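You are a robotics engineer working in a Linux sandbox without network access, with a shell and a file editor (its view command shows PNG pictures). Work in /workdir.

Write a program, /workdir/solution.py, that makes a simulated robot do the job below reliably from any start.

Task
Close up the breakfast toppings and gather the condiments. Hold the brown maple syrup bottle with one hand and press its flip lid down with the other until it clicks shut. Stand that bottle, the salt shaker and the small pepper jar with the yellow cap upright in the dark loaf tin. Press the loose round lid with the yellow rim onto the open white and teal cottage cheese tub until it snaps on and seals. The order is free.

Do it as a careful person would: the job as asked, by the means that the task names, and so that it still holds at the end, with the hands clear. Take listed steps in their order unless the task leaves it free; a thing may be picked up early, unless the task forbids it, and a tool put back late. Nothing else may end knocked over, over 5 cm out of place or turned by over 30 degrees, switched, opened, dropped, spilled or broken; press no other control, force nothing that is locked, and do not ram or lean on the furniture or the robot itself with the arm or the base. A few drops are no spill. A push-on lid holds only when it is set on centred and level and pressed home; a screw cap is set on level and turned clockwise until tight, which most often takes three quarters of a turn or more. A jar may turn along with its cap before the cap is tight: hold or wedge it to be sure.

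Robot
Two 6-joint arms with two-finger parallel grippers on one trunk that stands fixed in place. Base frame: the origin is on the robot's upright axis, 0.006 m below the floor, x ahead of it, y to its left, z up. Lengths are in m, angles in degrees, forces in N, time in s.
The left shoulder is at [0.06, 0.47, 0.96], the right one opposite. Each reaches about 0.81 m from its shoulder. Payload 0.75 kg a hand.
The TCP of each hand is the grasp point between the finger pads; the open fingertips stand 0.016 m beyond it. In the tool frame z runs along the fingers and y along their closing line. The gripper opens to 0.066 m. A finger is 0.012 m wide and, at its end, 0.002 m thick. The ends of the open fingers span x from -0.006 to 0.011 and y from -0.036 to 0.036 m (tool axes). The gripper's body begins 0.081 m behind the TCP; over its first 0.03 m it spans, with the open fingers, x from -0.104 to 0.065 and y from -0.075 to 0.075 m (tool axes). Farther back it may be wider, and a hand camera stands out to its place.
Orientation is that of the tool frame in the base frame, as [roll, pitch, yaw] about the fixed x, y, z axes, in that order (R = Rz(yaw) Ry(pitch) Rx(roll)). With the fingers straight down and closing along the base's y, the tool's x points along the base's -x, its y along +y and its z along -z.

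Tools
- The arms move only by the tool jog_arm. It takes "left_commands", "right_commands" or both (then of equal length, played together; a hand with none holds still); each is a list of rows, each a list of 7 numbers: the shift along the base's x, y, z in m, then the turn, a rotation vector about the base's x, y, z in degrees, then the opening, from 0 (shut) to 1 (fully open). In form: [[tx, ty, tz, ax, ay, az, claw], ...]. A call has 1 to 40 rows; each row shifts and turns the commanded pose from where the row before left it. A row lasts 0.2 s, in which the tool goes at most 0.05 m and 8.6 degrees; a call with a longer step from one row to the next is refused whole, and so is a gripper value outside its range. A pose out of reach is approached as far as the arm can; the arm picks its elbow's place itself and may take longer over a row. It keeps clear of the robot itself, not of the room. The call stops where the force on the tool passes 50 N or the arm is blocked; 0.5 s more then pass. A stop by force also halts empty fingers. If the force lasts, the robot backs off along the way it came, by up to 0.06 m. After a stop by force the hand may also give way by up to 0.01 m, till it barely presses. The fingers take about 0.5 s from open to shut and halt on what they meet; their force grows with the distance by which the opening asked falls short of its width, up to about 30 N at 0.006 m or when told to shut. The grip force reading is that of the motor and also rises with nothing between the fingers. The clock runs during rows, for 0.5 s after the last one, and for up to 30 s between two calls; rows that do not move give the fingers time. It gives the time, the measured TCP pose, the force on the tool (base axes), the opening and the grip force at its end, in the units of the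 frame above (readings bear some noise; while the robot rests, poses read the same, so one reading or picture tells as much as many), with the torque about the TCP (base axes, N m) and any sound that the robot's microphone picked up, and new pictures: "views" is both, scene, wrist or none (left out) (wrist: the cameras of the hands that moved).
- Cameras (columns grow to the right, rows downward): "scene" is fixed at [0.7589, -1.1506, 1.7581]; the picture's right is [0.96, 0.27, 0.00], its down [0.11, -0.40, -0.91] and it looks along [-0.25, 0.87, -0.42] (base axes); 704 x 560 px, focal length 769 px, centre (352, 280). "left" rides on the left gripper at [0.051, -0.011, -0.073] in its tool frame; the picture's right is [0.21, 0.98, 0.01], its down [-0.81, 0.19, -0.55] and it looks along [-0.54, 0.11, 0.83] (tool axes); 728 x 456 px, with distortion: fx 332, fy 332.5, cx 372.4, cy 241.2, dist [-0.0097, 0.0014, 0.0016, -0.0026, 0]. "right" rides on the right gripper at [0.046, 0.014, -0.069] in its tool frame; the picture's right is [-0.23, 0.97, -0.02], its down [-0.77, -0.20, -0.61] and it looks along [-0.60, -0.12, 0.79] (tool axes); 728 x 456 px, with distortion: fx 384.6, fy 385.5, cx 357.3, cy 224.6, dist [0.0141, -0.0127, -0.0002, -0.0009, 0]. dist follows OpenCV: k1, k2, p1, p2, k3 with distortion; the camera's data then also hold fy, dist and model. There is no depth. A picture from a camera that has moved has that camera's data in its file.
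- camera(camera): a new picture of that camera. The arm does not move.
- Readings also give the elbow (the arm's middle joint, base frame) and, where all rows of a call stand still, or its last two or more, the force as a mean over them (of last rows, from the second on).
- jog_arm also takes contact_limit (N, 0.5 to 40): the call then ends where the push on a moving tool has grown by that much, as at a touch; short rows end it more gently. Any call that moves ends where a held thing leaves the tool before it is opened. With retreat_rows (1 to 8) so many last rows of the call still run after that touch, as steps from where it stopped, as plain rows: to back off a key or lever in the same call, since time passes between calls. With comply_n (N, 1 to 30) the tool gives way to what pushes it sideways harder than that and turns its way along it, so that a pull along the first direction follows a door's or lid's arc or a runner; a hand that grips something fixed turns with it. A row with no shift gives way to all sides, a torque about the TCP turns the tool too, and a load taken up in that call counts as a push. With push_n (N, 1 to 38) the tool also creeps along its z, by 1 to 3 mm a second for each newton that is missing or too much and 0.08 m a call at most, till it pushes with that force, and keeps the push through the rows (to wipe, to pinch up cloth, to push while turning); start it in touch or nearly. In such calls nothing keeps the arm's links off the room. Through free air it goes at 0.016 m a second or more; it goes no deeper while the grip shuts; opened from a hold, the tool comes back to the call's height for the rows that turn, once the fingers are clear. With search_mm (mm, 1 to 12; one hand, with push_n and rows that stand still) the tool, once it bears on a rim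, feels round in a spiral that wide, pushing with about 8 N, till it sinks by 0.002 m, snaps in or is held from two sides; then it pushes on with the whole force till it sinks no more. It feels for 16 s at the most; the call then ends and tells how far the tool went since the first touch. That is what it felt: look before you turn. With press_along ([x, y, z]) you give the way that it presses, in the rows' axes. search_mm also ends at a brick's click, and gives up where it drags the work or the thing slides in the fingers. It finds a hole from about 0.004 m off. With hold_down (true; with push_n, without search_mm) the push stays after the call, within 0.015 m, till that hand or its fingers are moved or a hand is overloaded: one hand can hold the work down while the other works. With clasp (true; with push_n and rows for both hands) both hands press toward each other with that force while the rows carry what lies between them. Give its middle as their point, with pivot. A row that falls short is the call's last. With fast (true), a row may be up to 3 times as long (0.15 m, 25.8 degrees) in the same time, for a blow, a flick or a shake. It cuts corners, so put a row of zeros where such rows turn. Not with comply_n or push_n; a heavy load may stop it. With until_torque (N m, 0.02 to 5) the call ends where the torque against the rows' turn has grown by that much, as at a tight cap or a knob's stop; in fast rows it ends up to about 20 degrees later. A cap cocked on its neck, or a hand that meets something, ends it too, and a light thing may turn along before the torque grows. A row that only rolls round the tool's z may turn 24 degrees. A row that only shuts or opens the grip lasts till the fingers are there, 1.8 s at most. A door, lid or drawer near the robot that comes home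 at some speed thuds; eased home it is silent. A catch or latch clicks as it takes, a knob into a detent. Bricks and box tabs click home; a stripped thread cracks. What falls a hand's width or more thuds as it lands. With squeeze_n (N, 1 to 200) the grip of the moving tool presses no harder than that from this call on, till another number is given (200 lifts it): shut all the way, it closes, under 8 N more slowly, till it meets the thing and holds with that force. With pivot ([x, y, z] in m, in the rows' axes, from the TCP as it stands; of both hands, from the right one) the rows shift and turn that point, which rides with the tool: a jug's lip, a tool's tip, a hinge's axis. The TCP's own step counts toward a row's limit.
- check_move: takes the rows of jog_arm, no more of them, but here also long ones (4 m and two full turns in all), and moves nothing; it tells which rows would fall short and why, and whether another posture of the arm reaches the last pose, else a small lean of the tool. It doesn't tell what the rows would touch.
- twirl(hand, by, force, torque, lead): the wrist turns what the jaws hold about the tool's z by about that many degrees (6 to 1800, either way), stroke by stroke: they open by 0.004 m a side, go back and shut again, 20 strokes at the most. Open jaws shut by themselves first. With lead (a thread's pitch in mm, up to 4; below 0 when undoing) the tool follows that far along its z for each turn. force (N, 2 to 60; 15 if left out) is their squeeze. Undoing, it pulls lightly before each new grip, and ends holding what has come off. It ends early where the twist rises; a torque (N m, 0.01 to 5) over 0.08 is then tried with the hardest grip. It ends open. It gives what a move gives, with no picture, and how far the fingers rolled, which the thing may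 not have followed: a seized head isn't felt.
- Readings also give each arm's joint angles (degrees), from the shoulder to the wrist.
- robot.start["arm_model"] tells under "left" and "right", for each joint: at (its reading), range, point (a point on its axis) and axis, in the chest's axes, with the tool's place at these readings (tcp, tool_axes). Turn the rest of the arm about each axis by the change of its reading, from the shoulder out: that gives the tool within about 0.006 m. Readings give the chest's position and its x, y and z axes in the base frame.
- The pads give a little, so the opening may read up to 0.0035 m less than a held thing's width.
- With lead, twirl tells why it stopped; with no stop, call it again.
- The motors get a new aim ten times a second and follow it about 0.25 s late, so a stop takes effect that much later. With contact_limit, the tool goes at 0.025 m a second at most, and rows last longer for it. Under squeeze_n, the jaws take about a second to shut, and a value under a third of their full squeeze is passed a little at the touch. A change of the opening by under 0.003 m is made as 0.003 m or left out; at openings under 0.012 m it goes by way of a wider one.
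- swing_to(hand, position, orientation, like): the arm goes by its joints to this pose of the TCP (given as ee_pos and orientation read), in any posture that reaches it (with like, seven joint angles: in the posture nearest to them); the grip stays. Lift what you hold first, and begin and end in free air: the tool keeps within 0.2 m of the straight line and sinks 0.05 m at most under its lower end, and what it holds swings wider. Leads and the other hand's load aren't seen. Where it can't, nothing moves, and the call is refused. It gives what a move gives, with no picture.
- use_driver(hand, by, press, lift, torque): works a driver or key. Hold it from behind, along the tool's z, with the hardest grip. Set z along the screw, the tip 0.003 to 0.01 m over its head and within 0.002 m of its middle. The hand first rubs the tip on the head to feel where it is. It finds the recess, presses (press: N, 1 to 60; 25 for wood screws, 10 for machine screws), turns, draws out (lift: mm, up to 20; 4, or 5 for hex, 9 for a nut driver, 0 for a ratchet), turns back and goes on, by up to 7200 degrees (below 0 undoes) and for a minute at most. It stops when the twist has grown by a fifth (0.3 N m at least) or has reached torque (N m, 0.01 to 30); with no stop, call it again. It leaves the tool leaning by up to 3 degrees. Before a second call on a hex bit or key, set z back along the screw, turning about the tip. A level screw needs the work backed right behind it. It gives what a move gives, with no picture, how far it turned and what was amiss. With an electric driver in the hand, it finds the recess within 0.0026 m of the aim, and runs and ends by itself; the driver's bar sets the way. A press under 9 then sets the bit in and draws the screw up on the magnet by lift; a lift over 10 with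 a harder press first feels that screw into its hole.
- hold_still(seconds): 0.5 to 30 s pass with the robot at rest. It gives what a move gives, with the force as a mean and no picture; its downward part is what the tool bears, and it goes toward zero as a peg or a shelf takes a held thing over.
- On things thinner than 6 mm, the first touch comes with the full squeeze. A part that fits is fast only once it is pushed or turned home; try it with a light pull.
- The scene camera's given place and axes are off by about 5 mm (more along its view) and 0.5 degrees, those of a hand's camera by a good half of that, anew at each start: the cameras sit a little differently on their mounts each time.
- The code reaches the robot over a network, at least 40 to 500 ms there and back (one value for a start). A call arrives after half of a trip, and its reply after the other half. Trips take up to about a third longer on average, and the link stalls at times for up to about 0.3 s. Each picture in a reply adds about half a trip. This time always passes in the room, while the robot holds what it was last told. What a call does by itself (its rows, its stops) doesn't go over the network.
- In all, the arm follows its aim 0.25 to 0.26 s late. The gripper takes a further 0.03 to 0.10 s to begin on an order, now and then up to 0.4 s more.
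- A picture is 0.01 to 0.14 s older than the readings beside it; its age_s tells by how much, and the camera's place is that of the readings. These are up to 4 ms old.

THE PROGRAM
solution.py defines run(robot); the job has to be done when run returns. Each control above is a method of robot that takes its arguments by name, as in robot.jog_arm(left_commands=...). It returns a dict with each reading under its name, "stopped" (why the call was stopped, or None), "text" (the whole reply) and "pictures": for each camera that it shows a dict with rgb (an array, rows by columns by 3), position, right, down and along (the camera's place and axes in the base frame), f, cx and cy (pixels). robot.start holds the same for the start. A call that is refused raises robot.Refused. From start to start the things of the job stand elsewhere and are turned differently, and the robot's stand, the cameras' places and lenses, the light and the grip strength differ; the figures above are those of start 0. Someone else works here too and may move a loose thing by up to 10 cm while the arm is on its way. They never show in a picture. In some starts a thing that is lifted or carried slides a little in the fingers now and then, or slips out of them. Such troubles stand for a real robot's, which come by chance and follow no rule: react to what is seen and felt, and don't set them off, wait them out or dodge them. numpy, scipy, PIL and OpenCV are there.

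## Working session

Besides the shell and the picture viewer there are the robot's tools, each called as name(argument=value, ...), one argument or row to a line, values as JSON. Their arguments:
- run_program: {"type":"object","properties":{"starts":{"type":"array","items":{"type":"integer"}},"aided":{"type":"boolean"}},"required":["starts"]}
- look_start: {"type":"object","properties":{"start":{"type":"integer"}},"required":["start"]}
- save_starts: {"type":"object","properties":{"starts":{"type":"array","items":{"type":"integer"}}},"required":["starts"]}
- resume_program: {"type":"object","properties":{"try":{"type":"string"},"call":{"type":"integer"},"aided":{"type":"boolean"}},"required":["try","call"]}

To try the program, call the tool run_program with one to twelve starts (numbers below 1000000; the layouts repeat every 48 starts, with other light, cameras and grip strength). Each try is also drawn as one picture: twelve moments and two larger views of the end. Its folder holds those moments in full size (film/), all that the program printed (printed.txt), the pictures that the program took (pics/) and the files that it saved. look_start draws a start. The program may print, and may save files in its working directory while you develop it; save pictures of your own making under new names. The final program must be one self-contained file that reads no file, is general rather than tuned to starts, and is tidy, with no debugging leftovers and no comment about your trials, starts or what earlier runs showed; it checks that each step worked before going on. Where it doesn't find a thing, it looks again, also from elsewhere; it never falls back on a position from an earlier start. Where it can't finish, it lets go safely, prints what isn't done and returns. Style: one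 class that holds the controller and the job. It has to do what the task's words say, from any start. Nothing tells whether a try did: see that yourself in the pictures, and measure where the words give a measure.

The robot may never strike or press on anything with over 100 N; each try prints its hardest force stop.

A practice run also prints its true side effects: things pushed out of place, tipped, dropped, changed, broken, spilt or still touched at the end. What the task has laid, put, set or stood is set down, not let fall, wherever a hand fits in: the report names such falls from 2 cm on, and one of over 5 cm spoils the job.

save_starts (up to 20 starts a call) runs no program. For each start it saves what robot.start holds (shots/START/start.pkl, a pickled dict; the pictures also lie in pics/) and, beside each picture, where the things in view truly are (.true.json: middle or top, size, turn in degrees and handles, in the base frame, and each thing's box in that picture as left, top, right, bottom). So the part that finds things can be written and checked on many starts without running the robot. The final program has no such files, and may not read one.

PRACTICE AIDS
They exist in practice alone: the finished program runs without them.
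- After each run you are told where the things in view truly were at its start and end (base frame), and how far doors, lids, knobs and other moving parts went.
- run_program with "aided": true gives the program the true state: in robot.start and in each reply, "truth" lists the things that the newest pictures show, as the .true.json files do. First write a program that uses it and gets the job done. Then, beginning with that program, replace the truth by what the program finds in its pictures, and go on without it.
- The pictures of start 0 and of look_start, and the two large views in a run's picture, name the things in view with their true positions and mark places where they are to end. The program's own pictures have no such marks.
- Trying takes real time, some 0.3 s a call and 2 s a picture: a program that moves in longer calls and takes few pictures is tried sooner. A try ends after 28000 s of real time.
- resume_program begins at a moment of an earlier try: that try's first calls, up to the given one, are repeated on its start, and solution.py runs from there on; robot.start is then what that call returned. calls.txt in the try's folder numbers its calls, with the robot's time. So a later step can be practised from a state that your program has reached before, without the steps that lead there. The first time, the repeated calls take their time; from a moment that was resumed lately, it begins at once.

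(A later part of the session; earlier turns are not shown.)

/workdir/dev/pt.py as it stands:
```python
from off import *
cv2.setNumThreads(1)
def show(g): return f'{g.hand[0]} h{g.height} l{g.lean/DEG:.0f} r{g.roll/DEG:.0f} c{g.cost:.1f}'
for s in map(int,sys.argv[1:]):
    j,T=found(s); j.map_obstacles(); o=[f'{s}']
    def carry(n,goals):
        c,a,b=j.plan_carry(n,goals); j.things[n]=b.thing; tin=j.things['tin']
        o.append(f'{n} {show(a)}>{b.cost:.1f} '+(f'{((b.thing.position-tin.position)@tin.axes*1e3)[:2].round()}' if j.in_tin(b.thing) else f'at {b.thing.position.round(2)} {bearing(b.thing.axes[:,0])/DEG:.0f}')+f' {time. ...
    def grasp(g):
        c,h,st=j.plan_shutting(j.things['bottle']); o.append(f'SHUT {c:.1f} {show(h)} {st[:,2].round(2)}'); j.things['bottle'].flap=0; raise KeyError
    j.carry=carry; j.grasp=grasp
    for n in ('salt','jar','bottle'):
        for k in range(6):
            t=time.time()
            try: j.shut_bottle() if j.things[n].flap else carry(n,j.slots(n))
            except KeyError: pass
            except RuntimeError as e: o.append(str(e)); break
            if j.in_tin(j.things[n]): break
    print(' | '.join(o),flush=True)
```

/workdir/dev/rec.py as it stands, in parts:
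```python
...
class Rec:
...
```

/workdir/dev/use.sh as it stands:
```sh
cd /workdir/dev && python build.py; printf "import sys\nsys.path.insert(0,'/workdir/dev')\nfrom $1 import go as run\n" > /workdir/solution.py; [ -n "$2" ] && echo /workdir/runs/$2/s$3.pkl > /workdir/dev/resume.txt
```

```bash
cd /workdir/runs/053_start27 && ls pics | grep -E '^(09[0-9]|10[0-9]|11[0-2])' | tr '\n' ' '; cat /workdir/dev/mont.py; python - <<EOF
import cv2,numpy as np
a=[cv2.imread(f'pics/{n}.png') for n in ('094_left','104_left')]
cv2.imwrite('/tmp/m.png',np.hstack(a))
EOF
```

```text
095_left.json 095_left.png 095_scene.json 095_scene.png import sys,pickle,cv2,numpy as np
def mont(ims,cols,out='/tmp/m.png',scale=1.):
    ims=[cv2.resize(i,None,fx=scale,fy=scale,interpolation=cv2.INTER_AREA if scale<1 else cv2.INTER_CUBIC) for i in ims]
    ims=[np.dstack([i]*3) if i.ndim==2 else i for i in ims]
    H=max(i.shape[0] for i in ims); W=max(i.shape[1] for i in ims)
    rows=(len(ims)+cols-1)//cols; M=np.zeros((rows*H,cols*W,3),np.uint8)
    for k,i in enumerate(ims): M[k//cols*H:k//cols*H+i.shape[0],k%cols*W:k%cols*W+i.shape[1]]=i
    cv2.imwrite(out,M[:,:,::-1])
if __name__=='__main__':
    L=pickle.load(open(f'/workdir/runs/{sys.argv[1]}/log.pkl','rb')); cams=sys.argv[2].split(','); a,b=int(sys.argv[3]),int(sys.argv[4])
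    ims=[]
    for i,r in enumerate(L):
        for c in cams:
            if a<=i<=b and c in r.get('pictures',{}):
                im=np.ascontiguousarray(r['pictures'][c]['rgb']).copy(); cv2.putText(im,f'{i}{c[0]}',(5,30),0,1,(255,0,0),2); ims.append(im)
    mont(ims,int(sys.argv[5]),scale=float(sys.argv[6]))[ WARN:0@0.006] global loadsave.cpp:275 findDecoder imread_('pics/094_left.png'): can't open/read file: check file path/integrity
[ WARN:0@0.006] global loadsave.cpp:275 findDecoder imread_('pics/104_left.png'): can't open/read file: check file path/integrity
Traceback (most recent call last):
  File "<stdin>", line 3, in <module>
cv2.error: OpenCV(4.12.0) :-1: error: (-5:Bad argument) in function 'imwrite'
> Overload resolution failed:
>  - img data type = object is not supported
>  - Expected Ptr<cv::UMat> for argument 'img'
```

View /tmp/m.png

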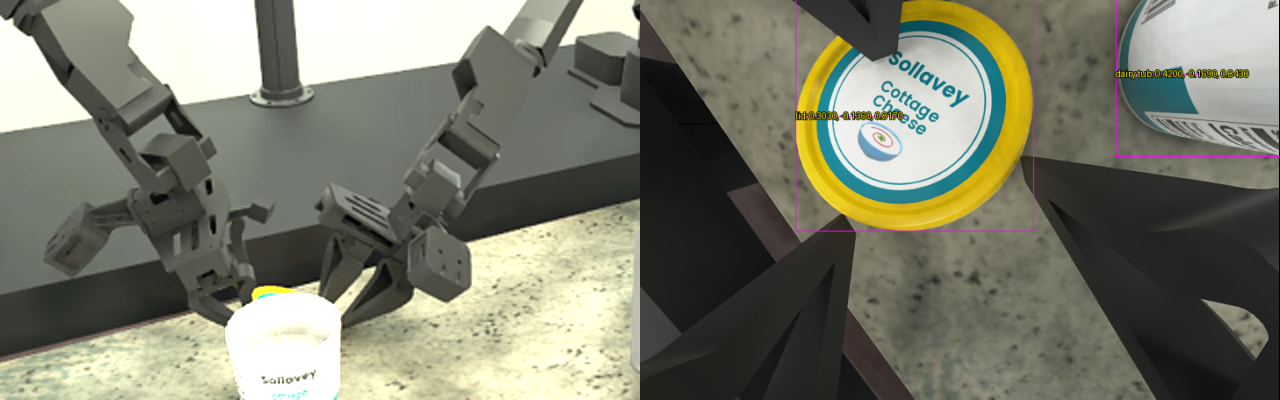

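```bash
cd /workdir/runs/053_start27 && ls pics | grep png | tr '\n' ' '; ls film; sed -n 100,112p calls.txt | cut -c1-200
```

```text
000_left.png 000_right.png 000_scene.png 004_left.png 004_right.png 004_scene.png 006_left.png 006_right.png 009_left.png 009_right.png 011_left.png 011_right.png 015_left.png 015_right.png 018_left.png 018_right.png 021_left.png 021_right.png 023_left.png 023_right.png 026_left.png 026_right.png 029_left.png 029_right.png 029_scene.png 034_left.png 034_scene.png 043_left.png 043_scene.png 055_left.png 055_scene.png 057_left.png 060_left.png 060_scene.png 070_left.png 070_scene.png 080_left.png 080_scene.png 082_left.png 086_right.png 086_scene.png 095_left.png 095_scene.png 117_left.png 117_scene.png 128_left.png 128_scene.png 135_left.png 135_scene.png 137_left.png 139_left.png 139_scene.png 141_left.png 143_left.png 146_left.png 146_scene.png 148_left.png 150_left.png 155_left.png 155_scene.png 157_left.png 159_left.png 159_scene.png 161_left.png 163_left.png 166_left.png 166_scene.png 168_left.png 170_left.png 175_left.png 175_scene.png 177_left.png 179_left.png 179_scene.png 181_left.png 183_left.png 186_left.png 186_scene.png 188_left.png 190_left.png 195_left.png 195_scene.png 197_left.png 199_left.png 199_scene.png 201_left.png 203_left.png 206_left.png 206_scene.png 208_left.png 210_left.png 00_0s.png
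01_34s.png
02_98s.png
03_132s.png
04_174s.png
05_233s.png
06_290s.png
07_391s.png
08_544s.png
09_605s.png
10_668s.png
11_728s.png
100 301.4 s jog_arm
101 303.2 s jog_arm
102 305.0 s jog_arm
103 310.3 s jog_arm
104 311.4 s jog_arm
105 314.0 s jog_arm
106 316.8 s jog_arm
107 318.7 s jog_arm
108 320.9 s jog_arm
109 322.7 s jog_arm
110 326.9 s jog_arm
111 328.1 s jog_arm
112 334.6 s jog_arm
```

```bash
cd /workdir/dev && grep STATE ../runs/053_start27/dev.txt; cat parts/20_calib.py | sed -n 1,80p; cat > t1.py <<'EOF'
from exp import *
def go(robot):
    r=Rec(robot); ims=[]
    def pic(x):
        ims.append(x['pictures']['left']['rgb'][:,:,::-1].copy())
    pic(r.jog_arm(left_commands=[[0]*6+[0]],views='both'))
    pic(r.jog_arm(left_commands=[[0]*6+[.0543/.066]]*3,views='both'))
    for k in range(4):
        pic(r.jog_arm(left_commands=[[-.0045,-.0013,.0075,0,0,0,.0543/.066]],views='both'))
    cv2.imwrite('rel.png',np.vstack([np.hstack(ims[i:i+2]) for i in (0,2,4)]))
EOF
sh use.sh t1
```

```text
STATE at call 21 cpu 59
STATE at call 43 cpu 61
STATE at call 64 cpu 64
STATE at call 91 cpu 65
STATE at call 127 cpu 271
STATE at call 145 cpu 488
STATE at call 163 cpu 695
STATE at call 179 cpu 906

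    # ---------------------------------------------------------------- pictures and calibration

    @property
    def counter(self):
        return USUAL_COUNTER + self.errors[-1]

    def joint_errors(self, hand, q, errors=None):
        """By how much the true joint angles exceed those that are read."""
        e = (self.errors if errors is None else errors)[UNKNOWNS[hand]]
        upper, fore = np.sin(q[1] + ELBOW_SET), np.sin(q[1] + q[2])
        wrist = fore * np.cos(q[3]) * np.cos(q[4]) + np.cos(q[1] + q[2]) * np.sin(q[4])
        return e[:6] + [0, e[6] * (upper + 0.6 * fore), e[7] * fore, 0, e[8] * wrist, 0]

    @staticmethod
    def true_shoulder(hand, errors):
        e = errors[UNKNOWNS[hand]]
        return SHOULDER[hand][0] + e[9:12], rotation([e[12], e[13], 0])

    def camera_pose(self, view, errors):
        """Where a picture was truly taken from, given the calibration `errors`."""
        e = errors[UNKNOWNS[view.camera]]
        position, axes = view.told
        if view.camera != "scene":
            q = view.joints[view.camera]
            read_at, read_axes = forward(SHOULDER[view.camera], q)
            true_at, true_axes = forward(self.true_shoulder(view.camera, errors),
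                                         q + self.joint_errors(view.camera, q, errors))
            turn = true_axes @ read_axes.T
            position, axes = true_at + turn @ (position - read_at), turn @ axes
        return position + axes @ e[-6:-3], axes @ rotation(e[-3:])

    def make_view(self, camera, picture):
        axes = np.array([picture["right"], picture["down"], picture["along"]]).T
        view = SimpleNamespace(
            camera=camera, rgb=np.ascontiguousarray(picture["rgb"], np.uint8),
            told=(np.array(picture["position"], float), Rotation.from_matrix(axes).as_matrix()),
            lens=np.array([[picture["f"], 0, picture["cx"] - 0.5],
                           [0, picture.get("fy", picture["f"]), picture["cy"] - 0.5], [0, 0, 1]]),
            distortion=np.array(picture.get("dist", np.zeros(5)), float),
            joints={hand: self.joints(hand) for hand in HANDS},
            widths={hand: self.reading[hand + "_width"] for hand in HANDS})
        view.position, view.axes = self.camera_pose(view, self.errors)
        view.free = self.free_range(view)
        return view

    def free_range(self, view):
        """How far a picture sees before an arm is in the way, for every fourth row and column."""
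        rows, columns = np.mgrid[0:view.rgb.shape[0]:4, 0:view.rgb.shape[1]:4]
        sights = rays(view, np.stack([columns, rows], -1)).astype(np.float32)
        free = np.full(len(sights), 9, np.float32)
        for hand, q in view.joints.items():
            for ball in self.arm_balls(hand, q + self.joint_errors(hand, q), view.widths[hand]):
                distance = np.linalg.norm(ball[:3] - view.position)
                if distance > 1.2 * ball[3]:
                    width = np.arcsin(1.15 * ball[3] / distance) + 1.2 * DEG
                    behind = sights @ (ball[:3] - view.position) > distance * np.cos(width)
                    free[behind & (free > distance)] = distance
        return cv2.morphologyEx(free.reshape(rows.shape), cv2.MORPH_OPEN, np.ones((5, 5)))

    def find_speckles(self, view):
        """Feature points of a picture, found after it is redrawn as the counter from above."""
        if view.camera == "scene":
            step, low, high = 0.002, (0.19, -0.9), (1.0, 0.9)
        else:
            reach = np.clip(1.4 * (view.position[2] - self.counter), 0.25, 0.5)
            step, low, high = 0.0012, view.position[:2] - reach, view.position[:2] + reach
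            low[0], high[0] = max(low[0], PLATFORM_FRONT - 0.3 * abs(self.inward[1])), max(high[0], 0.3)
        grid = level_grid(low, high, step, self.counter)
        grey = sample(cv2.cvtColor(view.rgb, cv2.COLOR_RGB2GRAY), project(view, grid))
        mask = cv2.erode(np.uint8((cv2.medianBlur(grey, 9) > 55) & (grid @ self.inward > self.edge)), np.ones((11, 11)))
        sift = cv2.SIFT_create(2000, contrastThreshold=0.012, enable_precise_upscale=True)
        points = list({point.pt: point for point in sift.detect(grey, mask)}.values())
        for point in points:
            point.angle = 0
        points, view.looks = sift.compute(grey, points) if points else ((), None)
        view.spots = np.array([point.pt[::-1] for point in points]).reshape(-1, 2) * step + low
        spots = np.c_[view.spots, np.full(len(points), self.counter)]
        view.sights = unit(spots - view.position) @ view.axes
```

resume_program(
  try="053_start27",
  call=107,
  aided=true,
)

```text
start 27: the program ran to its end; ended at 330 s after 6 calls; force stops 0; side effects: syrup bottle lid is still touched; picture: runs/054_start27/film.png
truly, at the start (base frame, m): maple flavor bottle middle [0.278, 0.095, 0.878], turned 7.0 degrees; maple flavor bottle flip lid middle [0.274, 0.123, 0.972], turned to 114.3 degrees (shut 0.0, open 150.0); loaf tin top [0.53, 0.163, 0.804], turned -58.0 degrees; spice jar middle [0.284, 0.216, 0.847], turned 62.0 degrees; salt shaker middle [0.273, -0.126, 0.844], turned 179.0 degrees; dairy tub middle [0.448, -0.136, 0.851], turned 177.0 degrees; lid middle [0.284, 0.216, 0.888], turned 62.0 degrees; lid middle [0.299, -0.261, 0.805], turned -110.0 degrees; loaf tin middle [0.53, 0.163, 0.833], turned -58.0 degrees; cereal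 bowl middle [0.517, -0.324, 0.831], turned -133.0 degrees
truly, at the end (base frame, m): maple flavor bottle middle [0.503, 0.2, 0.883], turned 0.0 degrees; maple flavor bottle flip lid middle [0.498, 0.202, 0.964], turned to 0.1 degrees (shut 0.0, open 150.0); spice jar middle [0.532, 0.159, 0.851], turned 144.0 degrees; salt shaker middle [0.564, 0.109, 0.848], turned 158.0 degrees; dairy tub middle [0.448, -0.136, 0.851], turned 177.0 degrees; lid middle [0.532, 0.159, 0.892], turned 144.0 degrees; loaf tin middle [0.53, 0.163, 0.833], turned -58.0 degrees; biscuit ring middle [0.631, 0.339, 0.837], turned -28.0 degrees; fork middle [0.79, 0.395, 0.81], turned 178.0 degrees; rolling pin middle [0.3, 0.53, 0.826], turned -84.0 degrees
truly, parts that move: maple flavor bottle flip lid turns from 0 (shut) to 150 (open) degrees: 114.3 at the start, -0 to 114.3 on the way, 0.1 at the end
```

View /workdir/runs/054_start27/rel.png

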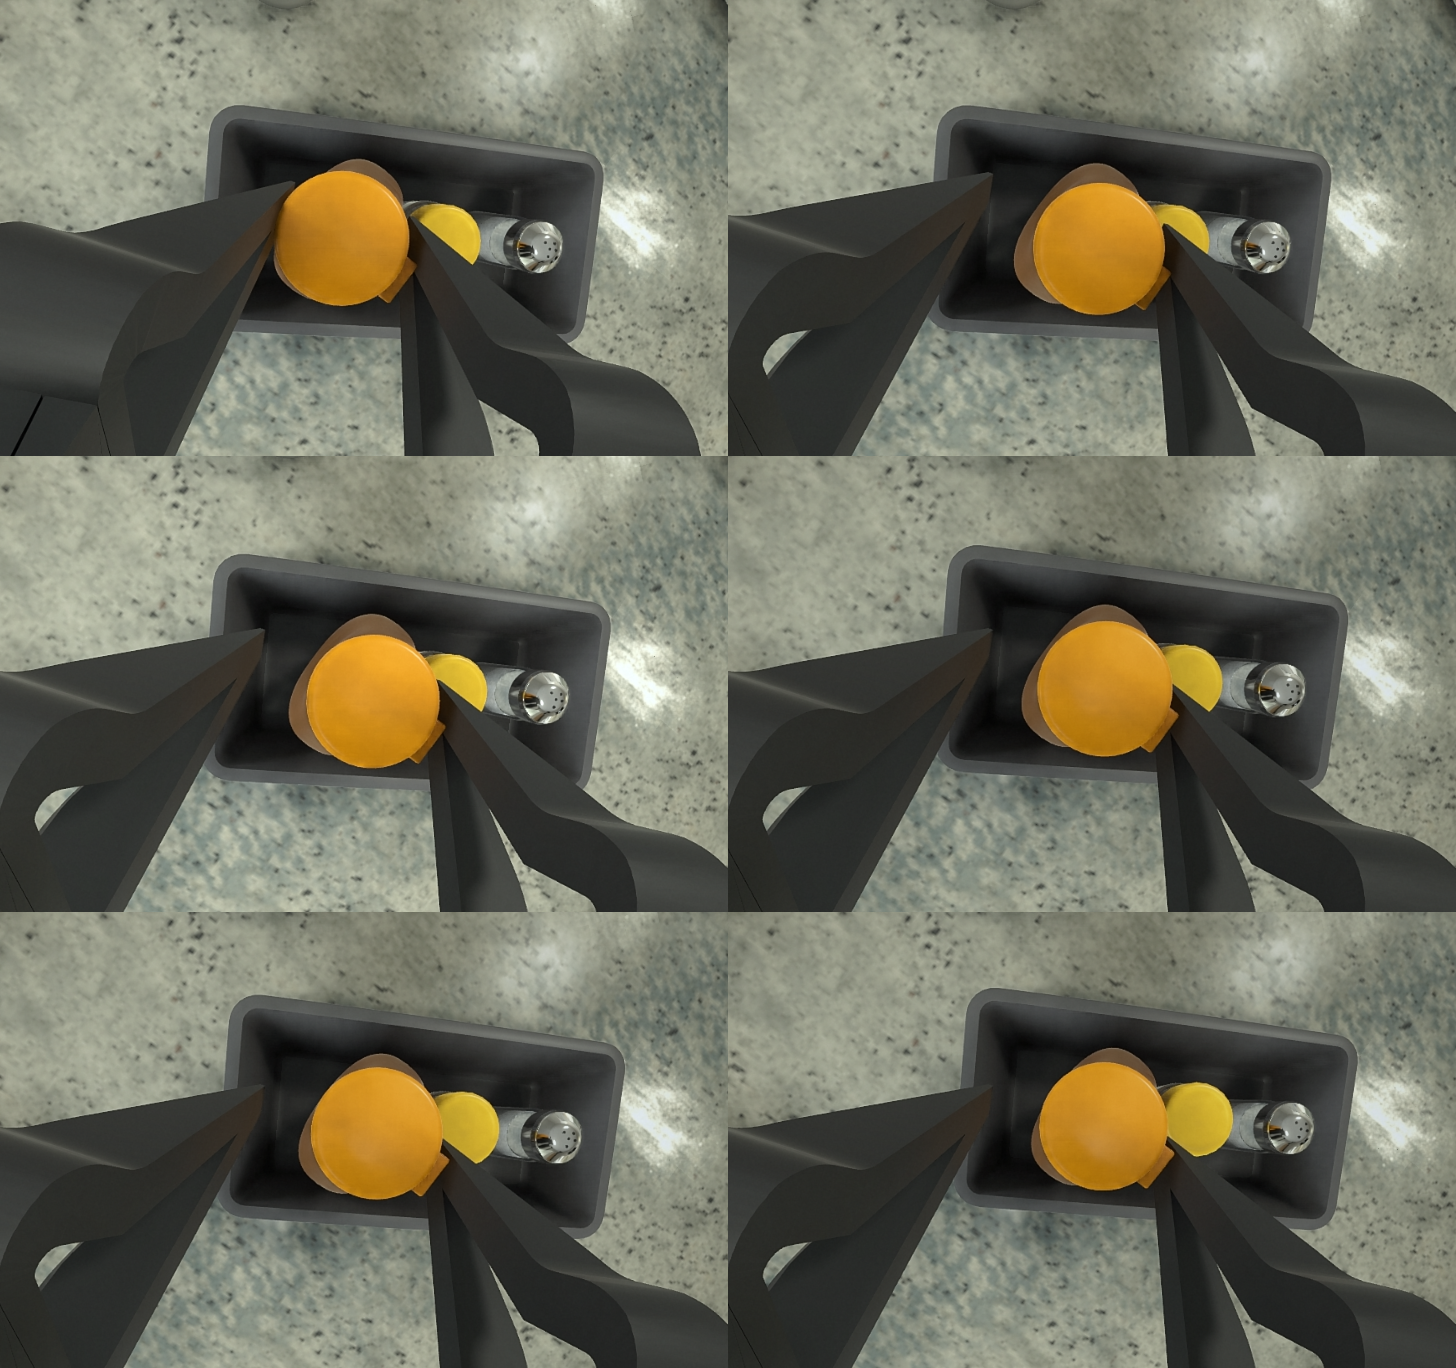

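```bash
cd /workdir/runs/054_start27 && cat dev.txt | cut -c1-200
```

```text
  #1 319.9 _run_module_as_main/_run_code/go l1 [0.5061, 0.2129, 0.9587] F[0.2, -0.7, 5.4] w0.0363 33.2  
  #2 322.5 _run_module_as_main/_run_code/go l3 [0.5062, 0.2127, 0.9586] F[1.3, -2.4, 1.2] w0.0545 0.1  
      TRUE maple flavor bottle [0.508, 0.199, 0.882] by [ 1. -4.  0.] tilt 1 yaw 1.0 
  #3 324.1 _run_module_as_main/_run_code/go l1 [0.5029, 0.2122, 0.9573] F[4.6, -2.7, -0.8] w0.0545 0.0  
  #4 325.7 _run_module_as_main/_run_code/go l1 [0.4983, 0.2111, 0.9571] F[8.1, -5.2, -2.0] w0.0545 0.3  
  #5 327.3 _run_module_as_main/_run_code/go l1 [0.493, 0.2106, 0.96] F[6.3, -3.9, -6.8] w0.0545 0.2  
  #6 328.9 _run_module_as_main/_run_code/go l1 [0.4876, 0.2099, 0.9635] F[6.5, -4.5, -9.4] w0.0545 0.1  
      TRUE maple flavor bottle [0.503, 0.2, 0.883] by [-2.  0.  1.] tilt 4 yaw 0.0 
```

```bash
cd /workdir/runs; echo == 22; awk '/INSPECT/{p=1} p' 053_start22/dev.txt | head -42 | cut -c1-170; echo == 26; grep -B8 -A22 TROUBLE 053_start26/dev.txt | cut -c1-190
```

```text
== 22
INSPECT lid [ 0.4244 -0.044   0.9043] yaw0 tilt4.7 fit0.79/0.76 s2.9 tub [ 0.4246 -0.0474  0.8033] yaw0 tilt0.0 fit0.66/0.66 s10.4 rel [ -0.2   3.4 101. ]
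  #166 398.4 hover/park/go r19 [0.2728, -0.4661, 1.2365] F[1.6, 1.9, -10.8] w0.0659 0.0  
  #167 403.0 touch_lid/hover/go l19 [0.3935, 0.0192, 0.961] F[-14.1, 19.7, -5.8] w0.0659 0.0  
  #168 403.9 confirm/confirm/take_pictures l1 [0.3938, 0.0189, 0.9612] F[-14.1, 21.0, -6.5] w0.0659 0.0  
CONFIRM lid [ 0.4252 -0.0445  0.9043] yaw0 tilt4.7 fit0.79/0.76 s2.9 shift [ 0.9 -0.5  0. ]
  #169 406.3 seal_tub/touch_lid/set_fingers l3 [0.3932, 0.0185, 0.9612] F[-12.8, 18.6, -5.3] w0.0 26.0  
  #170 408.6 touch_lid/take_steps/line l8 [0.3928, 0.0171, 0.914] F[1.7, -1.1, 5.5] w0.0 25.6  
  #171 410.4 touch_lid/take_steps/line l5 [0.4013, 0.0003, 0.9149] F[-15.2, 22.3, -3.5] w0.0 25.7  
      TRUE dairy tub [0.423, -0.045, 0.855] by [ 1. -2.  0.] tilt 0 yaw 128.0 
      TRUE tublid [0.423, -0.046, 0.907] by [ 2. -5. -2.] tilt 0 yaw -78.0 
  #172 411.3 attempt/seal_tub/line l1 [0.395, 0.0103, 0.9065] F[16.5, -23.1, 0.2] w0.0 25.0  
  #173 413.0 attempt/seal_tub/line l4 [0.3969, 0.0109, 0.956] F[4.7, -7.3, -4.8] w0.0 25.4  
STATE at call 173 cpu 73
STEP seal_tub []
  #174 417.9 inspect_lid/look_at/go r21 [0.3821, -0.0824, 1.0006] F[-14.9, -20.4, -4.2] w0.0651 0.0  
  #175 418.8 inspect_lid/look_at/take_pictures r1 [0.3822, -0.0824, 1.0006] F[-14.8, -21.6, -3.4] w0.0651 0.0  
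  #176 426.8 inspect_lid/look_at/go r35 [0.4856, -0.0929, 0.998] F[-28.0, -12.4, -5.3] w0.0659 0.0  
  #177 427.7 inspect_lid/look_at/take_pictures r1 [0.4857, -0.0929, 0.998] F[-27.7, -11.8, -5.2] w0.0659 0.1  
TROUBLE RuntimeError('no free way for the arm')
STEP let_go ['left']
  #178 428.7 attempt/let_go/relax l1 [0.3967, 0.0129, 0.9458] F[7.0, -11.0, 0.4] w0.0 25.8  
STEP let_go ['right']
  #179 429.6 attempt/let_go/relax r1 [0.4858, -0.0948, 0.9997] F[-19.7, -8.7, -6.9] w0.0659 0.1  
STATE at call 179 cpu 74
STEP locate ['lid']
  #180 436.0 locate/look_at/go r28 [0.3572, -0.0591, 1.0462] F[-11.4, -12.9, -6.0] w0.0659 0.1  
  #181 436.9 locate/look_at/take_pictures r1 [0.3573, -0.0591, 1.0462] F[-12.4, -13.7, -4.9] w0.0659 0.0  
  #182 443.7 locate/look_at/go r29 [0.5065, -0.1301, 1.0258] F[-25.0, -7.9, -4.6] w0.0659 0.0  
  #183 444.7 locate/look_at/take_pictures r1 [0.5066, -0.1301, 1.0258] F[-24.2, -8.9, -4.8] w0.0659 0.0  
LOCATED lid [ 0.429  -0.0504  0.9043] yaw0 tilt4.7 fit0.66/0.76 s2.6 shift [ 3.8 -5.9  0. ]
STATE at call 183 cpu 75
STEP seal_tub []
  #184 449.0 inspect_lid/look_at/go r13 [0.463, -0.096, 1.0116] F[-20.5, -10.6, -5.7] w0.0659 0.1  
  #185 449.9 inspect_lid/look_at/take_pictures r1 [0.4631, -0.096, 1.0117] F[-20.9, -10.7, -4.5] w0.0659 0.1  
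  #186 455.3 inspect_lid/look_at/go r21 [0.3805, -0.0681, 1.0058] F[-14.2, -13.9, -6.2] w0.0659 0.1  
  #187 456.2 inspect_lid/look_at/take_pictures r1 [0.3808, -0.0681, 1.0059] F[-14.0, -15.2, -6.2] w0.0659 0.0  
TROUBLE RuntimeError('no free way for the arm')
STEP let_go ['left']
  #188 457.5 attempt/let_go/relax l1 [0.396, 0.0163, 0.9332] F[2.5, -4.0, -2.8] w0.0 25.9  
STEP let_go ['right']
  #189 458.4 attempt/let_go/relax r1 [0.3803, -0.0693, 1.0048] F[-2.3, -4.0, -6.1] w0.0659 0.1  
STATE at call 189 cpu 75
== 26
  #81 201.7 grasp/line/settle l3 [0.3671, 0.2742, 0.9423] F[5.3, 0.1, 5.2] w0.0541 0.0  
  #82 202.9 grasp/line/settle l3 [0.3658, 0.2732, 0.944] F[2.5, -2.3, 5.5] w0.0541 0.1  
  #83 204.2 pick_up/grasp/set_fingers l3 [0.3657, 0.2732, 0.944] F[5.3, -1.7, 6.5] w0.0338 32.8  
      TRUE maple flavor bottle [0.361, 0.267, 0.863] by [ 0. -2.  0.] tilt 1 yaw 124.0 
      TRUE maple flavor bottle flip lid [0.343, 0.254, 0.958] by [ 3. -1.  1.] tilt None yaw None 97.5
  #84 206.1 shut_bottle/carry/line l4 [0.3661, 0.2744, 0.9762] F[-2.3, -1.2, -0.7] w0.0 26.1 stopped in row 4 (left hand): the held thing left the tool; the commanded pose is now the measure
      TRUE maple flavor bottle [0.358, 0.274, 0.863] by [-3.  7.  0.] tilt 0 yaw 133.0 
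      TRUE maple flavor bottle flip lid [0.34, 0.258, 0.958] by [-3.  4.  0.] tilt None yaw None 100.0
TROUBLE RuntimeError('a move fell short: stopped in row 4 (left hand): the held thing left the tool; the commanded pose is now the measured one')
STEP let_go ['left']
  #85 206.9 attempt/let_go/relax l1 [0.3662, 0.2749, 0.9759] F[1.6, 0.5, -5.1] w0.0 25.9  
  #86 208.1 attempt/let_go/set_fingers l3 [0.3662, 0.2749, 0.9759] F[2.9, 0.9, -4.9] w0.0 26.3  
  #87 209.3 attempt/let_go/set_fingers l3 [0.3662, 0.2749, 0.9759] F[2.3, 0.9, -5.2] w0.0 25.6  
  #88 211.0 attempt/let_go/line l6 [0.3698, 0.2979, 1.0231] F[0.4, -1.0, -10.1] w0.0 25.8  
STEP let_go ['right']
  #89 211.9 attempt/let_go/relax r1 [0.2729, -0.4723, 1.2368] F[-6.6, 2.4, -13.8] w0.066 0.0  
STATE at call 89 cpu 66
STEP locate ['bottle']
  #90 214.8 locate/look_at/go l11 [0.4291, 0.3347, 1.0014] F[3.0, -0.3, 6.0] w0.066 0.0  
  #91 215.5 locate/look_at/take_pictures l1 [0.4291, 0.3347, 1.0014] F[3.5, -0.4, 5.7] w0.066 0.0  
  #92 220.8 locate/look_at/go l22 [0.2823, 0.2344, 1.0176] F[1.2, -2.5, 7.6] w0.066 0.0  
  #93 221.5 locate/look_at/take_pictures l1 [0.2823, 0.2344, 1.0176] F[1.1, -1.7, 7.8] w0.066 0.0  
LOCATED bottle [0.3643 0.2772 0.7861] yaw134 tilt0.0 fit0.59/0.59 s2.4 shift [-6.9  1.8 -0. ]
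STATE at call 93 cpu 67
STEP shut_bottle []
PLAN bottle 3.3 l h0.169 l30 r180 c0.1 q[-17.  -2. 122. -35.  54. -91.] -> l h0.169 l30 r180 c0.1 q[-48.  34.  67. -30.  81. -83.] [0.3202 0.0197 0.7861]
  #94 232.6 pick_up/grasp/go l20 [0.3609, 0.2975, 0.9739] F[-7.4, 2.1, 0.7] w0.066 0.1  
  #95 233.4 confirm/confirm/take_pictures l1 [0.361, 0.2975, 0.9735] F[-7.8, 1.9, 1.0] w0.066 0.2  
CONFIRM bottle [0.3633 0.2773 0.7861] yaw134 tilt0.0 fit0.59/0.59 s2.4 shift [-0.9  0.1  0. ]
  #96 234.8 pick_up/grasp/line l3 [0.3598, 0.2919, 0.9677] F[2.6, 0.6, 8.1] w0.0541 0.1  
  #97 236.4 pick_up/grasp/line l5 [0.3567, 0.2799, 0.9441] F[2.5, -0.1, 6.8] w0.0541 0.1  
```

```bash
cd /workdir/runs; grep "counter" 053_start37/dev.txt; awk '/PINCHPLAN/{p=1} p' 053_start37/dev.txt | grep -v "CLASPPLAN\|look_at\|STATE\|take_pictures" | head -95 | cut -c1-150
```

```text
counter 0.7991803732626911 edge 0.2324793040004207 [0.9989 0.0471 0.    ] {'left': 41, 'right': 42}
PINCHPLAN 15.2 right [ 0.2709 -0.3638  0.7992] [-12.3  25.  -90. ]
  #115 308.5 hover/park/go l19 [0.2834, 0.4809, 1.2343] F[1.9, -0.5, -8.9] w0.0659 0.0  
  #116 314.3 slide/hover/go r19 [0.3573, -0.1507, 0.868] F[-10.4, -11.6, 1.7] w0.0659 0.1  
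CONFIRM lid [ 0.323  -0.2115  0.7992] yaw0 tilt0.0 fit0.79/0.79 s10.4 shift [-0.5 -0.4  0. ]
  #118 318.1 touch_down/take_steps/line r7 [0.3445, -0.1672, 0.831] F[13.8, 13.6, -4.0] w0.0659 0.2  
  #119 319.4 take_steps/line/settle r3 [0.3409, -0.1676, 0.8365] F[0.1, -1.5, -8.6] w0.0659 0.1  
  #120 320.9 touch_down/take_steps/line r3 [0.3422, -0.1649, 0.8215] F[1.4, 0.6, 5.8] w0.0659 0.0  
  #121 322.8 slide/touch_down/push r6 [0.3428, -0.1642, 0.8184] F[0.7, 1.3, 5.7] w0.0659 0.0  
  #122 328.5 lay_lid/slide/push r25 [0.2927, -0.3147, 0.8193] F[11.9, 19.0, 6.6] w0.0659 0.1  
      TRUE tublid [0.275, -0.346, 0.805] by [ -43. -135.    0.] tilt 0 yaw -98.0 
  #123 330.4 lay_lid/slide/push r6 [0.2857, -0.3276, 0.8195] F[12.7, 16.9, 6.9] w0.0657 0.0  
      TRUE tublid [0.269, -0.359, 0.805] by [ -6. -13.   0.] tilt 0 yaw -98.0 
  #124 331.9 lay_lid/slide/line r4 [0.2802, -0.3316, 0.8599] F[1.1, -1.3, -9.6] w0.0659 0.0  
      TRUE tublid [0.261, -0.37, 0.805] by [ -8. -11.   0.] tilt 0 yaw -97.0 
LOCATED lid [ 0.2673 -0.3713  0.7992] yaw0 tilt0.0 fit0.75/0.79 s2.9 shift [-3.6 -7.5  0. ]
STEP lay_lid []
PINCHPLAN 14.6 right [ 0.2712 -0.3711  0.7992] [-12.3  25.  -90. ]
  #129 354.1 slide/hover/go r35 [0.2339, -0.3715, 0.8791] F[2.3, 0.0, 7.9] w0.0659 0.1  
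CONFIRM lid [ 0.2668 -0.3711  0.7992] yaw0 tilt0.0 fit0.75/0.79 s2.9 shift [-0.6  0.2  0. ]
  #131 358.0 touch_down/take_steps/line r8 [0.2278, -0.3723, 0.8383] F[2.4, -0.2, 7.7] w0.0659 0.0  
  #132 359.5 take_steps/line/settle r3 [0.2234, -0.3741, 0.8358] F[2.9, 0.1, 6.7] w0.0659 0.1  
  #133 360.8 touch_down/take_steps/line r3 [0.2246, -0.3742, 0.8182] F[1.4, 1.4, 8.3] w0.0659 0.2  
  #134 362.7 slide/touch_down/push r6 [0.2252, -0.3744, 0.8156] F[2.8, 0.9, 7.0] w0.0659 0.1  
  #135 364.4 lay_lid/slide/push r5 [0.2348, -0.3738, 0.8153] F[-6.0, -2.9, 6.3] w0.0659 0.1  
      TRUE tublid [0.268, -0.367, 0.805] by [7. 3. 0.] tilt 0 yaw -97.0 
  #136 365.9 lay_lid/slide/push r4 [0.2367, -0.3743, 0.8152] F[-10.5, -2.0, 5.4] w0.0659 0.0  
      TRUE tublid [0.27, -0.367, 0.805] by [2. 0. 0.] tilt 0 yaw -97.0 
  #137 367.4 lay_lid/slide/line r4 [0.2234, -0.3787, 0.8643] F[4.8, 1.4, -8.9] w0.0659 0.0  
LOCATED lid [ 0.2763 -0.3689  0.7992] yaw0 tilt0.0 fit0.74/0.79 s2.9 shift [ 5.   2.2 -0. ]
STEP lay_lid []
PINCHPLAN 14.3 right [ 0.2711 -0.3691  0.7992] [-12.3  25.  -90. ]
  #142 389.0 slide/hover/go r29 [0.3312, -0.3727, 0.8876] F[1.9, 0.5, 7.1] w0.0659 0.0  
CONFIRM lid [ 0.276  -0.3692  0.7992] yaw0 tilt0.0 fit0.74/0.79 s2.9 shift [-0.2 -0.3  0. ]
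  #144 393.2 touch_down/take_steps/line r9 [0.3283, -0.3657, 0.8337] F[0.6, 0.6, 6.8] w0.0659 0.0  
  #145 394.5 take_steps/line/settle r3 [0.3239, -0.3676, 0.8346] F[0.1, 1.0, 4.1] w0.0659 0.0  
  #146 395.8 touch_down/take_steps/line r3 [0.326, -0.3672, 0.8194] F[2.5, -0.1, 7.8] w0.0659 0.0  
  #147 397.7 slide/touch_down/push r6 [0.326, -0.3672, 0.8186] F[1.7, 0.4, 8.1] w0.0659 0.0  
  #148 399.4 lay_lid/slide/push r5 [0.3193, -0.3682, 0.8187] F[19.8, 4.6, 1.7] w0.0659 0.1  
  #149 401.1 lay_lid/slide/push r5 [0.3128, -0.3685, 0.8185] F[20.1, 3.9, 8.5] w0.0659 0.1  
  #150 402.7 lay_lid/slide/line r4 [0.307, -0.369, 0.8598] F[-0.4, 0.9, -10.1] w0.0659 0.0  
      TRUE tublid [0.262, -0.368, 0.805] by [-8. -1.  0.] tilt 0 yaw -99.0 
LOCATED lid [ 0.2681 -0.3693  0.7992] yaw0 tilt0.0 fit0.77/0.79 s2.9 shift [-3.1 -0.2  0. ]
STEP lay_lid []
PINCHPLAN 14.6 right [ 0.2712 -0.3692  0.7992] [-12.3  25.  -90. ]
  #155 422.2 slide/hover/go r23 [0.2347, -0.3674, 0.881] F[1.8, -0.1, 7.4] w0.0659 0.2  
CONFIRM lid [ 0.2673 -0.3695  0.7992] yaw0 tilt0.0 fit0.77/0.79 s2.9 shift [-0.8 -0.1  0. ]
  #157 426.2 touch_down/take_steps/line r8 [0.2297, -0.3698, 0.8344] F[2.3, -0.1, 6.7] w0.0659 0.1  
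  #158 427.5 take_steps/line/settle r3 [0.2256, -0.3731, 0.835] F[-0.7, 0.9, 2.4] w0.0659 0.0  
  #159 428.8 touch_down/take_steps/line r3 [0.2261, -0.3724, 0.8188] F[3.3, 1.0, 7.7] w0.0659 0.0  
  #160 430.7 slide/touch_down/push r6 [0.2258, -0.3725, 0.8164] F[1.1, -0.1, 8.1] w0.0659 0.0  
  #161 432.4 lay_lid/slide/push r5 [0.2355, -0.3717, 0.8159] F[-8.4, -2.6, 4.2] w0.0659 0.1  
      TRUE tublid [0.269, -0.365, 0.805] by [7. 3. 0.] tilt 0 yaw -97.0 
  #162 434.0 lay_lid/slide/push r4 [0.2369, -0.3728, 0.8152] F[-9.1, -1.5, 4.3] w0.0659 0.0  
  #163 435.5 lay_lid/slide/line r4 [0.2223, -0.3776, 0.8651] F[10.3, 3.3, -6.7] w0.0659 0.1  
LOCATED lid [ 0.2761 -0.3678  0.7992] yaw0 tilt0.0 fit0.76/0.79 s2.9 shift [5.  1.4 0. ]
STEP lay_lid []
PINCHPLAN 14.3 right [ 0.2711 -0.368   0.7992] [-12.3  25.  -90. ]
  #168 453.6 slide/hover/go r25 [0.3269, -0.3705, 0.884] F[1.1, -0.4, 7.4] w0.0659 0.0  
CONFIRM lid [ 0.2762 -0.3681  0.7992] yaw0 tilt0.0 fit0.76/0.79 s2.9 shift [ 0.1 -0.3  0. ]
  #170 457.9 touch_down/take_steps/line r9 [0.3325, -0.3649, 0.8348] F[2.3, 0.1, 7.7] w0.0659 0.0  
  #171 459.2 take_steps/line/settle r3 [0.3267, -0.3682, 0.8354] F[0.2, 0.2, 3.5] w0.0659 0.0  
  #172 460.5 take_steps/line/settle r3 [0.3225, -0.367, 0.8349] F[-1.7, -1.7, 3.2] w0.0659 0.2  
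  #173 461.8 take_steps/line/settle r3 [0.321, -0.3673, 0.8367] F[12.7, 5.9, -6.0] w0.0659 0.1  
  #174 463.1 touch_down/take_steps/line r3 [0.3249, -0.3663, 0.8187] F[-3.2, -2.0, 9.4] w0.0659 0.2  
  #175 465.0 slide/touch_down/push r6 [0.325, -0.3663, 0.8187] F[-6.1, -2.8, 7.5] w0.0659 0.0  
  #176 466.7 lay_lid/slide/push r5 [0.3198, -0.3672, 0.8186] F[17.0, 3.6, 2.9] w0.0659 0.1  
  #177 468.4 lay_lid/slide/push r5 [0.3143, -0.3674, 0.8185] F[20.6, 2.3, 6.6] w0.0659 0.0  
  #178 469.9 lay_lid/slide/line r4 [0.3075, -0.3702, 0.8627] F[-0.4, 0.9, -10.4] w0.0659 0.0  
      TRUE tublid [0.263, -0.366, 0.805] by [-7.  0.  0.] tilt 0 yaw -99.0 
LOCATED lid [ 0.2693 -0.368   0.7992] yaw0 tilt0.0 fit0.76/0.79 s2.9 shift [-1.8  0.   0. ]
STEP lay_lid []
PINCHPLAN 13.8 right [ 0.2693 -0.368   0.7992] [-12.3  25.  -90. ]
  #183 490.4 pinch_lid/hover/go r37 [0.252, -0.3635, 0.8583] F[0.0, 1.1, 8.8] w0.0659 0.2  
CONFIRM lid [ 0.2681 -0.3688  0.7992] yaw0 tilt0.0 fit0.76/0.79 s2.9 shift [-1.2 -0.8  0. ]
  #185 494.3 pinch_lid/take_steps/line r7 [0.2493, -0.3621, 0.8398] F[-1.0, 3.1, 7.9] w0.0659 0.1  
  #186 495.6 take_steps/line/settle r3 [0.242, -0.3665, 0.8394] F[7.3, 9.9, -6.1] w0.0659 0.0  
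  #187 496.9 take_steps/line/settle r3 [0.2395, -0.3651, 0.8413] F[3.0, -0.4, -12.3] w0.0659 0.2  
  #188 498.1 take_steps/line/settle r3 [0.2422, -0.3662, 0.842] F[-0.1, 5.1, -8.3] w0.0659 0.0  
  #189 500.1 pinch_lid/take_steps/line r6 [0.2736, -0.3658, 0.8218] F[-16.7, -9.6, 17.2] w0.0659 0.1  
      TRUE tublid [0.277, -0.366, 0.805] by [14.  0.  0.] tilt 0 yaw -96.0 
  #190 501.4 take_steps/line/settle r3 [0.2667, -0.3627, 0.8158] F[15.2, 9.7, -3.9] w0.0649 0.0  
  #191 502.3 take_steps/line/settle r3 [0.2665, -0.3624, 0.816] F[15.9, 8.5, -2.5] w0.0645 0.1  ["right hand out of reach, approached as far as the ar
TROUBLE RuntimeError('a move fell short: out of reach')
STEP let_go ['right']
  #192 503.2 attempt/let_go/relax r1 [0.2667, -0.3618, 0.8169] F[14.4, 5.8, -7.4] w0.0651 0.0  
  #193 504.5 let_go/release/set_fingers r3 [0.2667, -0.3618, 0.8169] F[14.0, 5.3, -7.1] w0.0651 0.0  
  #194 506.4 let_go/release/line r6 [0.2383, -0.3615, 0.8612] F[3.8, -0.6, -12.5] w0.0659 0.1  
STEP let_go ['left']
  #195 507.3 attempt/let_go/relax l1 [0.2813, 0.4842, 1.2379] F[-0.1, -0.3, -10.6] w0.0659 0.0  
STEP locate ['lid']
LOCATED lid [ 0.2831 -0.3679  0.7992] yaw0 tilt0.0 fit0.76/0.79 s2.9 shift [15.1  0.9  0. ]
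STEP lay_lid []
PINCHPLAN 14.3 right [ 0.2711 -0.3685  0.7992] [-12.3  25.  -90. ]
  #200 527.0 slide/hover/go r22 [0.327, -0.3646, 0.8847] F[1.4, -0.7, 5.8] w0.0659 0.0  
CONFIRM lid [ 0.2827 -0.3681  0.7992] yaw0 tilt0.0 fit0.76/0.79 s2.9 shift [-0.4 -0.2  0. ]
```

```bash
cd /workdir/dev && cat off.py tight.py st.py; wc -l pl.py pt.py; cat pl.py | head -50
```

```text
"offline: rebuild a job from the survey of a recorded run"
import glob,os,pickle,time,sys
from job import *
from kin import named
from mont import mont
np.set_printoptions(precision=4,suppress=True,linewidth=200)
def surveys():
    d={}
    for p in sorted(glob.glob('/workdir/runs/*/log.pkl')):
        n,s=p.split('/')[-2].split('_start')
        if 18<=int(n)<=21 and 'survey' in open(p.replace('log.pkl','dev.txt')).read(3000): d.setdefault(int(s),p)
    return dict(sorted(d.items()))
def rebuild(s,fresh=False):
    p=surveys()[s] if isinstance(s,int) else f'/workdir/runs/{s}/log.pkl'
    L=pickle.load(open(p,'rb')); j=Job(SimpleNamespace(start=L[0])); T={}
    for r in L[:22]:
        j.reading=r; T.update(named(r.get('truth') or []))
        j.views+=[j.make_view(*item) for item in r.get("pictures",{}).items()]
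    c=p.replace('log.pkl','cal.npy')
    if fresh or not os.path.exists(c): j.calibrate_anew(); np.save(c,j.errors)
    else:
        j.errors=np.load(c)
        for v in j.views: v.position,v.axes=j.camera_pose(v,j.errors)
        j.shoulder={h:j.true_shoulder(h,j.errors) for h in HANDS}
    for v in j.views: v.free=j.free_range(v)
    c=p.replace("log.pkl","map.pkl")
    if fresh or not os.path.exists(c): j.map_counter(); pickle.dump((j.grey,j.clutter,j.inward,j.edge),open(c,"wb"))
    j.grey,j.clutter,j.inward,j.edge=pickle.load(open(c,"rb"))
    return j,T
if __name__=='__main__':
    for s in [int(a) for a in sys.argv[1:]] or surveys():
        t=time.time(); j,T=rebuild(s,True)
        n={c:sum(c in(a.camera,b.camera) for a,b,*_ in j.ties) for c in UNKNOWNS}
        print(s,'dz %.1f'%((j.counter-T['dairy tub']['foot_top_z'][0])*1e3),n,(j.errors[:6]/DEG).round(1),(j.errors[20:26]/DEG).round(1),'%.0fs'%(time.time()-t),flush=True)
def found(s,fresh=False):
    j,T=rebuild(s); c=surveys()[s].replace('log.pkl','things.pkl')
    if fresh or not os.path.exists(c): j.find_things(); pickle.dump(j.things,open(c,'wb'))
    j.things=pickle.load(open(c,'rb')); return j,T
from vis import *
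from common import load
from mont import mont
ims=[]
for s in range(48):
    st,tr=load(s); c=Cam(st['pictures']['scene']); T=named(tr)
    z=T['dairy tub']['foot_top_z'][0]
    if z>.815: continue
    t=np.array(T['dairy tub']['centre']); l=T.get('tublid',{})
    print(s,z,'tub',t[:2],[round(float(np.hypot(t[0]-.06,t[1]-y)),2) for y in(.47,-.47)],'lid',l.get('centre'),l.get('size'))
    im=np.ascontiguousarray(c.top(z,.1,.62,-.9,.6,.0035)[::-1,::-1])
    for x,col in((.18,(255,0,0)),(.25,(0,255,0))):
        im[int((.62-x)/.0035),::4]=col
    cv2.putText(im,f'{s} {z}',(5,20),0,.6,(255,0,255),2)
    ims.append(im)
mont(ims,3)
"offline: load a dumped state"
from exp import *
from mont import mont
from ov import overlay
import rec,glob
rec.LOG=sys.stdout
def load(run,call=None):
    d=glob.glob(f'/workdir/runs/{run}')[0]
    call=call or max(int(p.split('/s')[-1][:-4]) for p in glob.glob(d+'/s*.pkl'))
    j=X.__new__(X); restore(j,f'{d}/s{call}.pkl'); L=pickle.load(open(d+'/log.pkl','rb')); j.reading=L[call]; j.L=L
    T={}
    for r in L[:call+1]: T.update(named(r.get('truth') or []))
    j.robot=SimpleNamespace(truth=T); return j
def views_at(j,run,call):
    d=glob.glob(f'/workdir/runs/{run}')[0]; out=[]; keep=j.reading
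    for c,p in j.L[call]['pictures'].items():
        files=sorted(glob.glob(f'{d}/pics/*_{c}.png'),key=lambda f:int(f.split('/')[-1].split('_')[0]))
        later=sum(c in r['pictures'] for r in j.L[call+1:]); j.reading=j.L[call]
        out.append(j.make_view(c,{**p,'rgb':cv2.imread(files[-1-later])[:,:,::-1]}))
    j.reading=keep; return out
import re
def states(run): return sorted(int(p.split('/s')[-1][:-4]) for p in glob.glob(f'/workdir/runs/{run}/s[0-9]*.pkl'))
def surveyed(run):
    "state after take_stock with its views; truth as at the start"
    c=states(run)[0]; j=load(run,c); j.views=[v for k in range(c+1) for v in views_at(j,run,k)]; T={}
    for r in j.L[::-1]: T.update(named(r.get('truth') or []))
    j.T=T; return j
   9 pl.py
  19 pt.py
  28 total
from off import *
cv2.setNumThreads(1)
for s in map(int,sys.argv[1:]):
    j,T=found(s); j.map_obstacles(); o=[f'{s}']
    for n in ('salt','jar','bottle'):
        j.things[n].flap=0; j.things[n]=j.plan_carry(n,j.slots(n))[2].thing
    t=time.time(); c,h,spot,st=j.plan_pinch(); tub=j.things['tub']; lid=j.things['lid']
    sl=j.plan_slide(lid,spot.position) if h else None
    print(s,round(c,1),h,h and (spot.position-lid.position).round(3),h and (round(st[0]/DEG),st[1],round(st[2]/DEG)),'lay',h and round(j.plan_laying(spot,h,st[2])[0],1),'slide',h and (round(sl[0],1),sl[1],round(np.arccos(-sl[2][0][1][2,2])/DEG)),'d tub',round(np.linalg.norm(tub.position-lid.position),3),round(time.time()-t),flush=True)
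```

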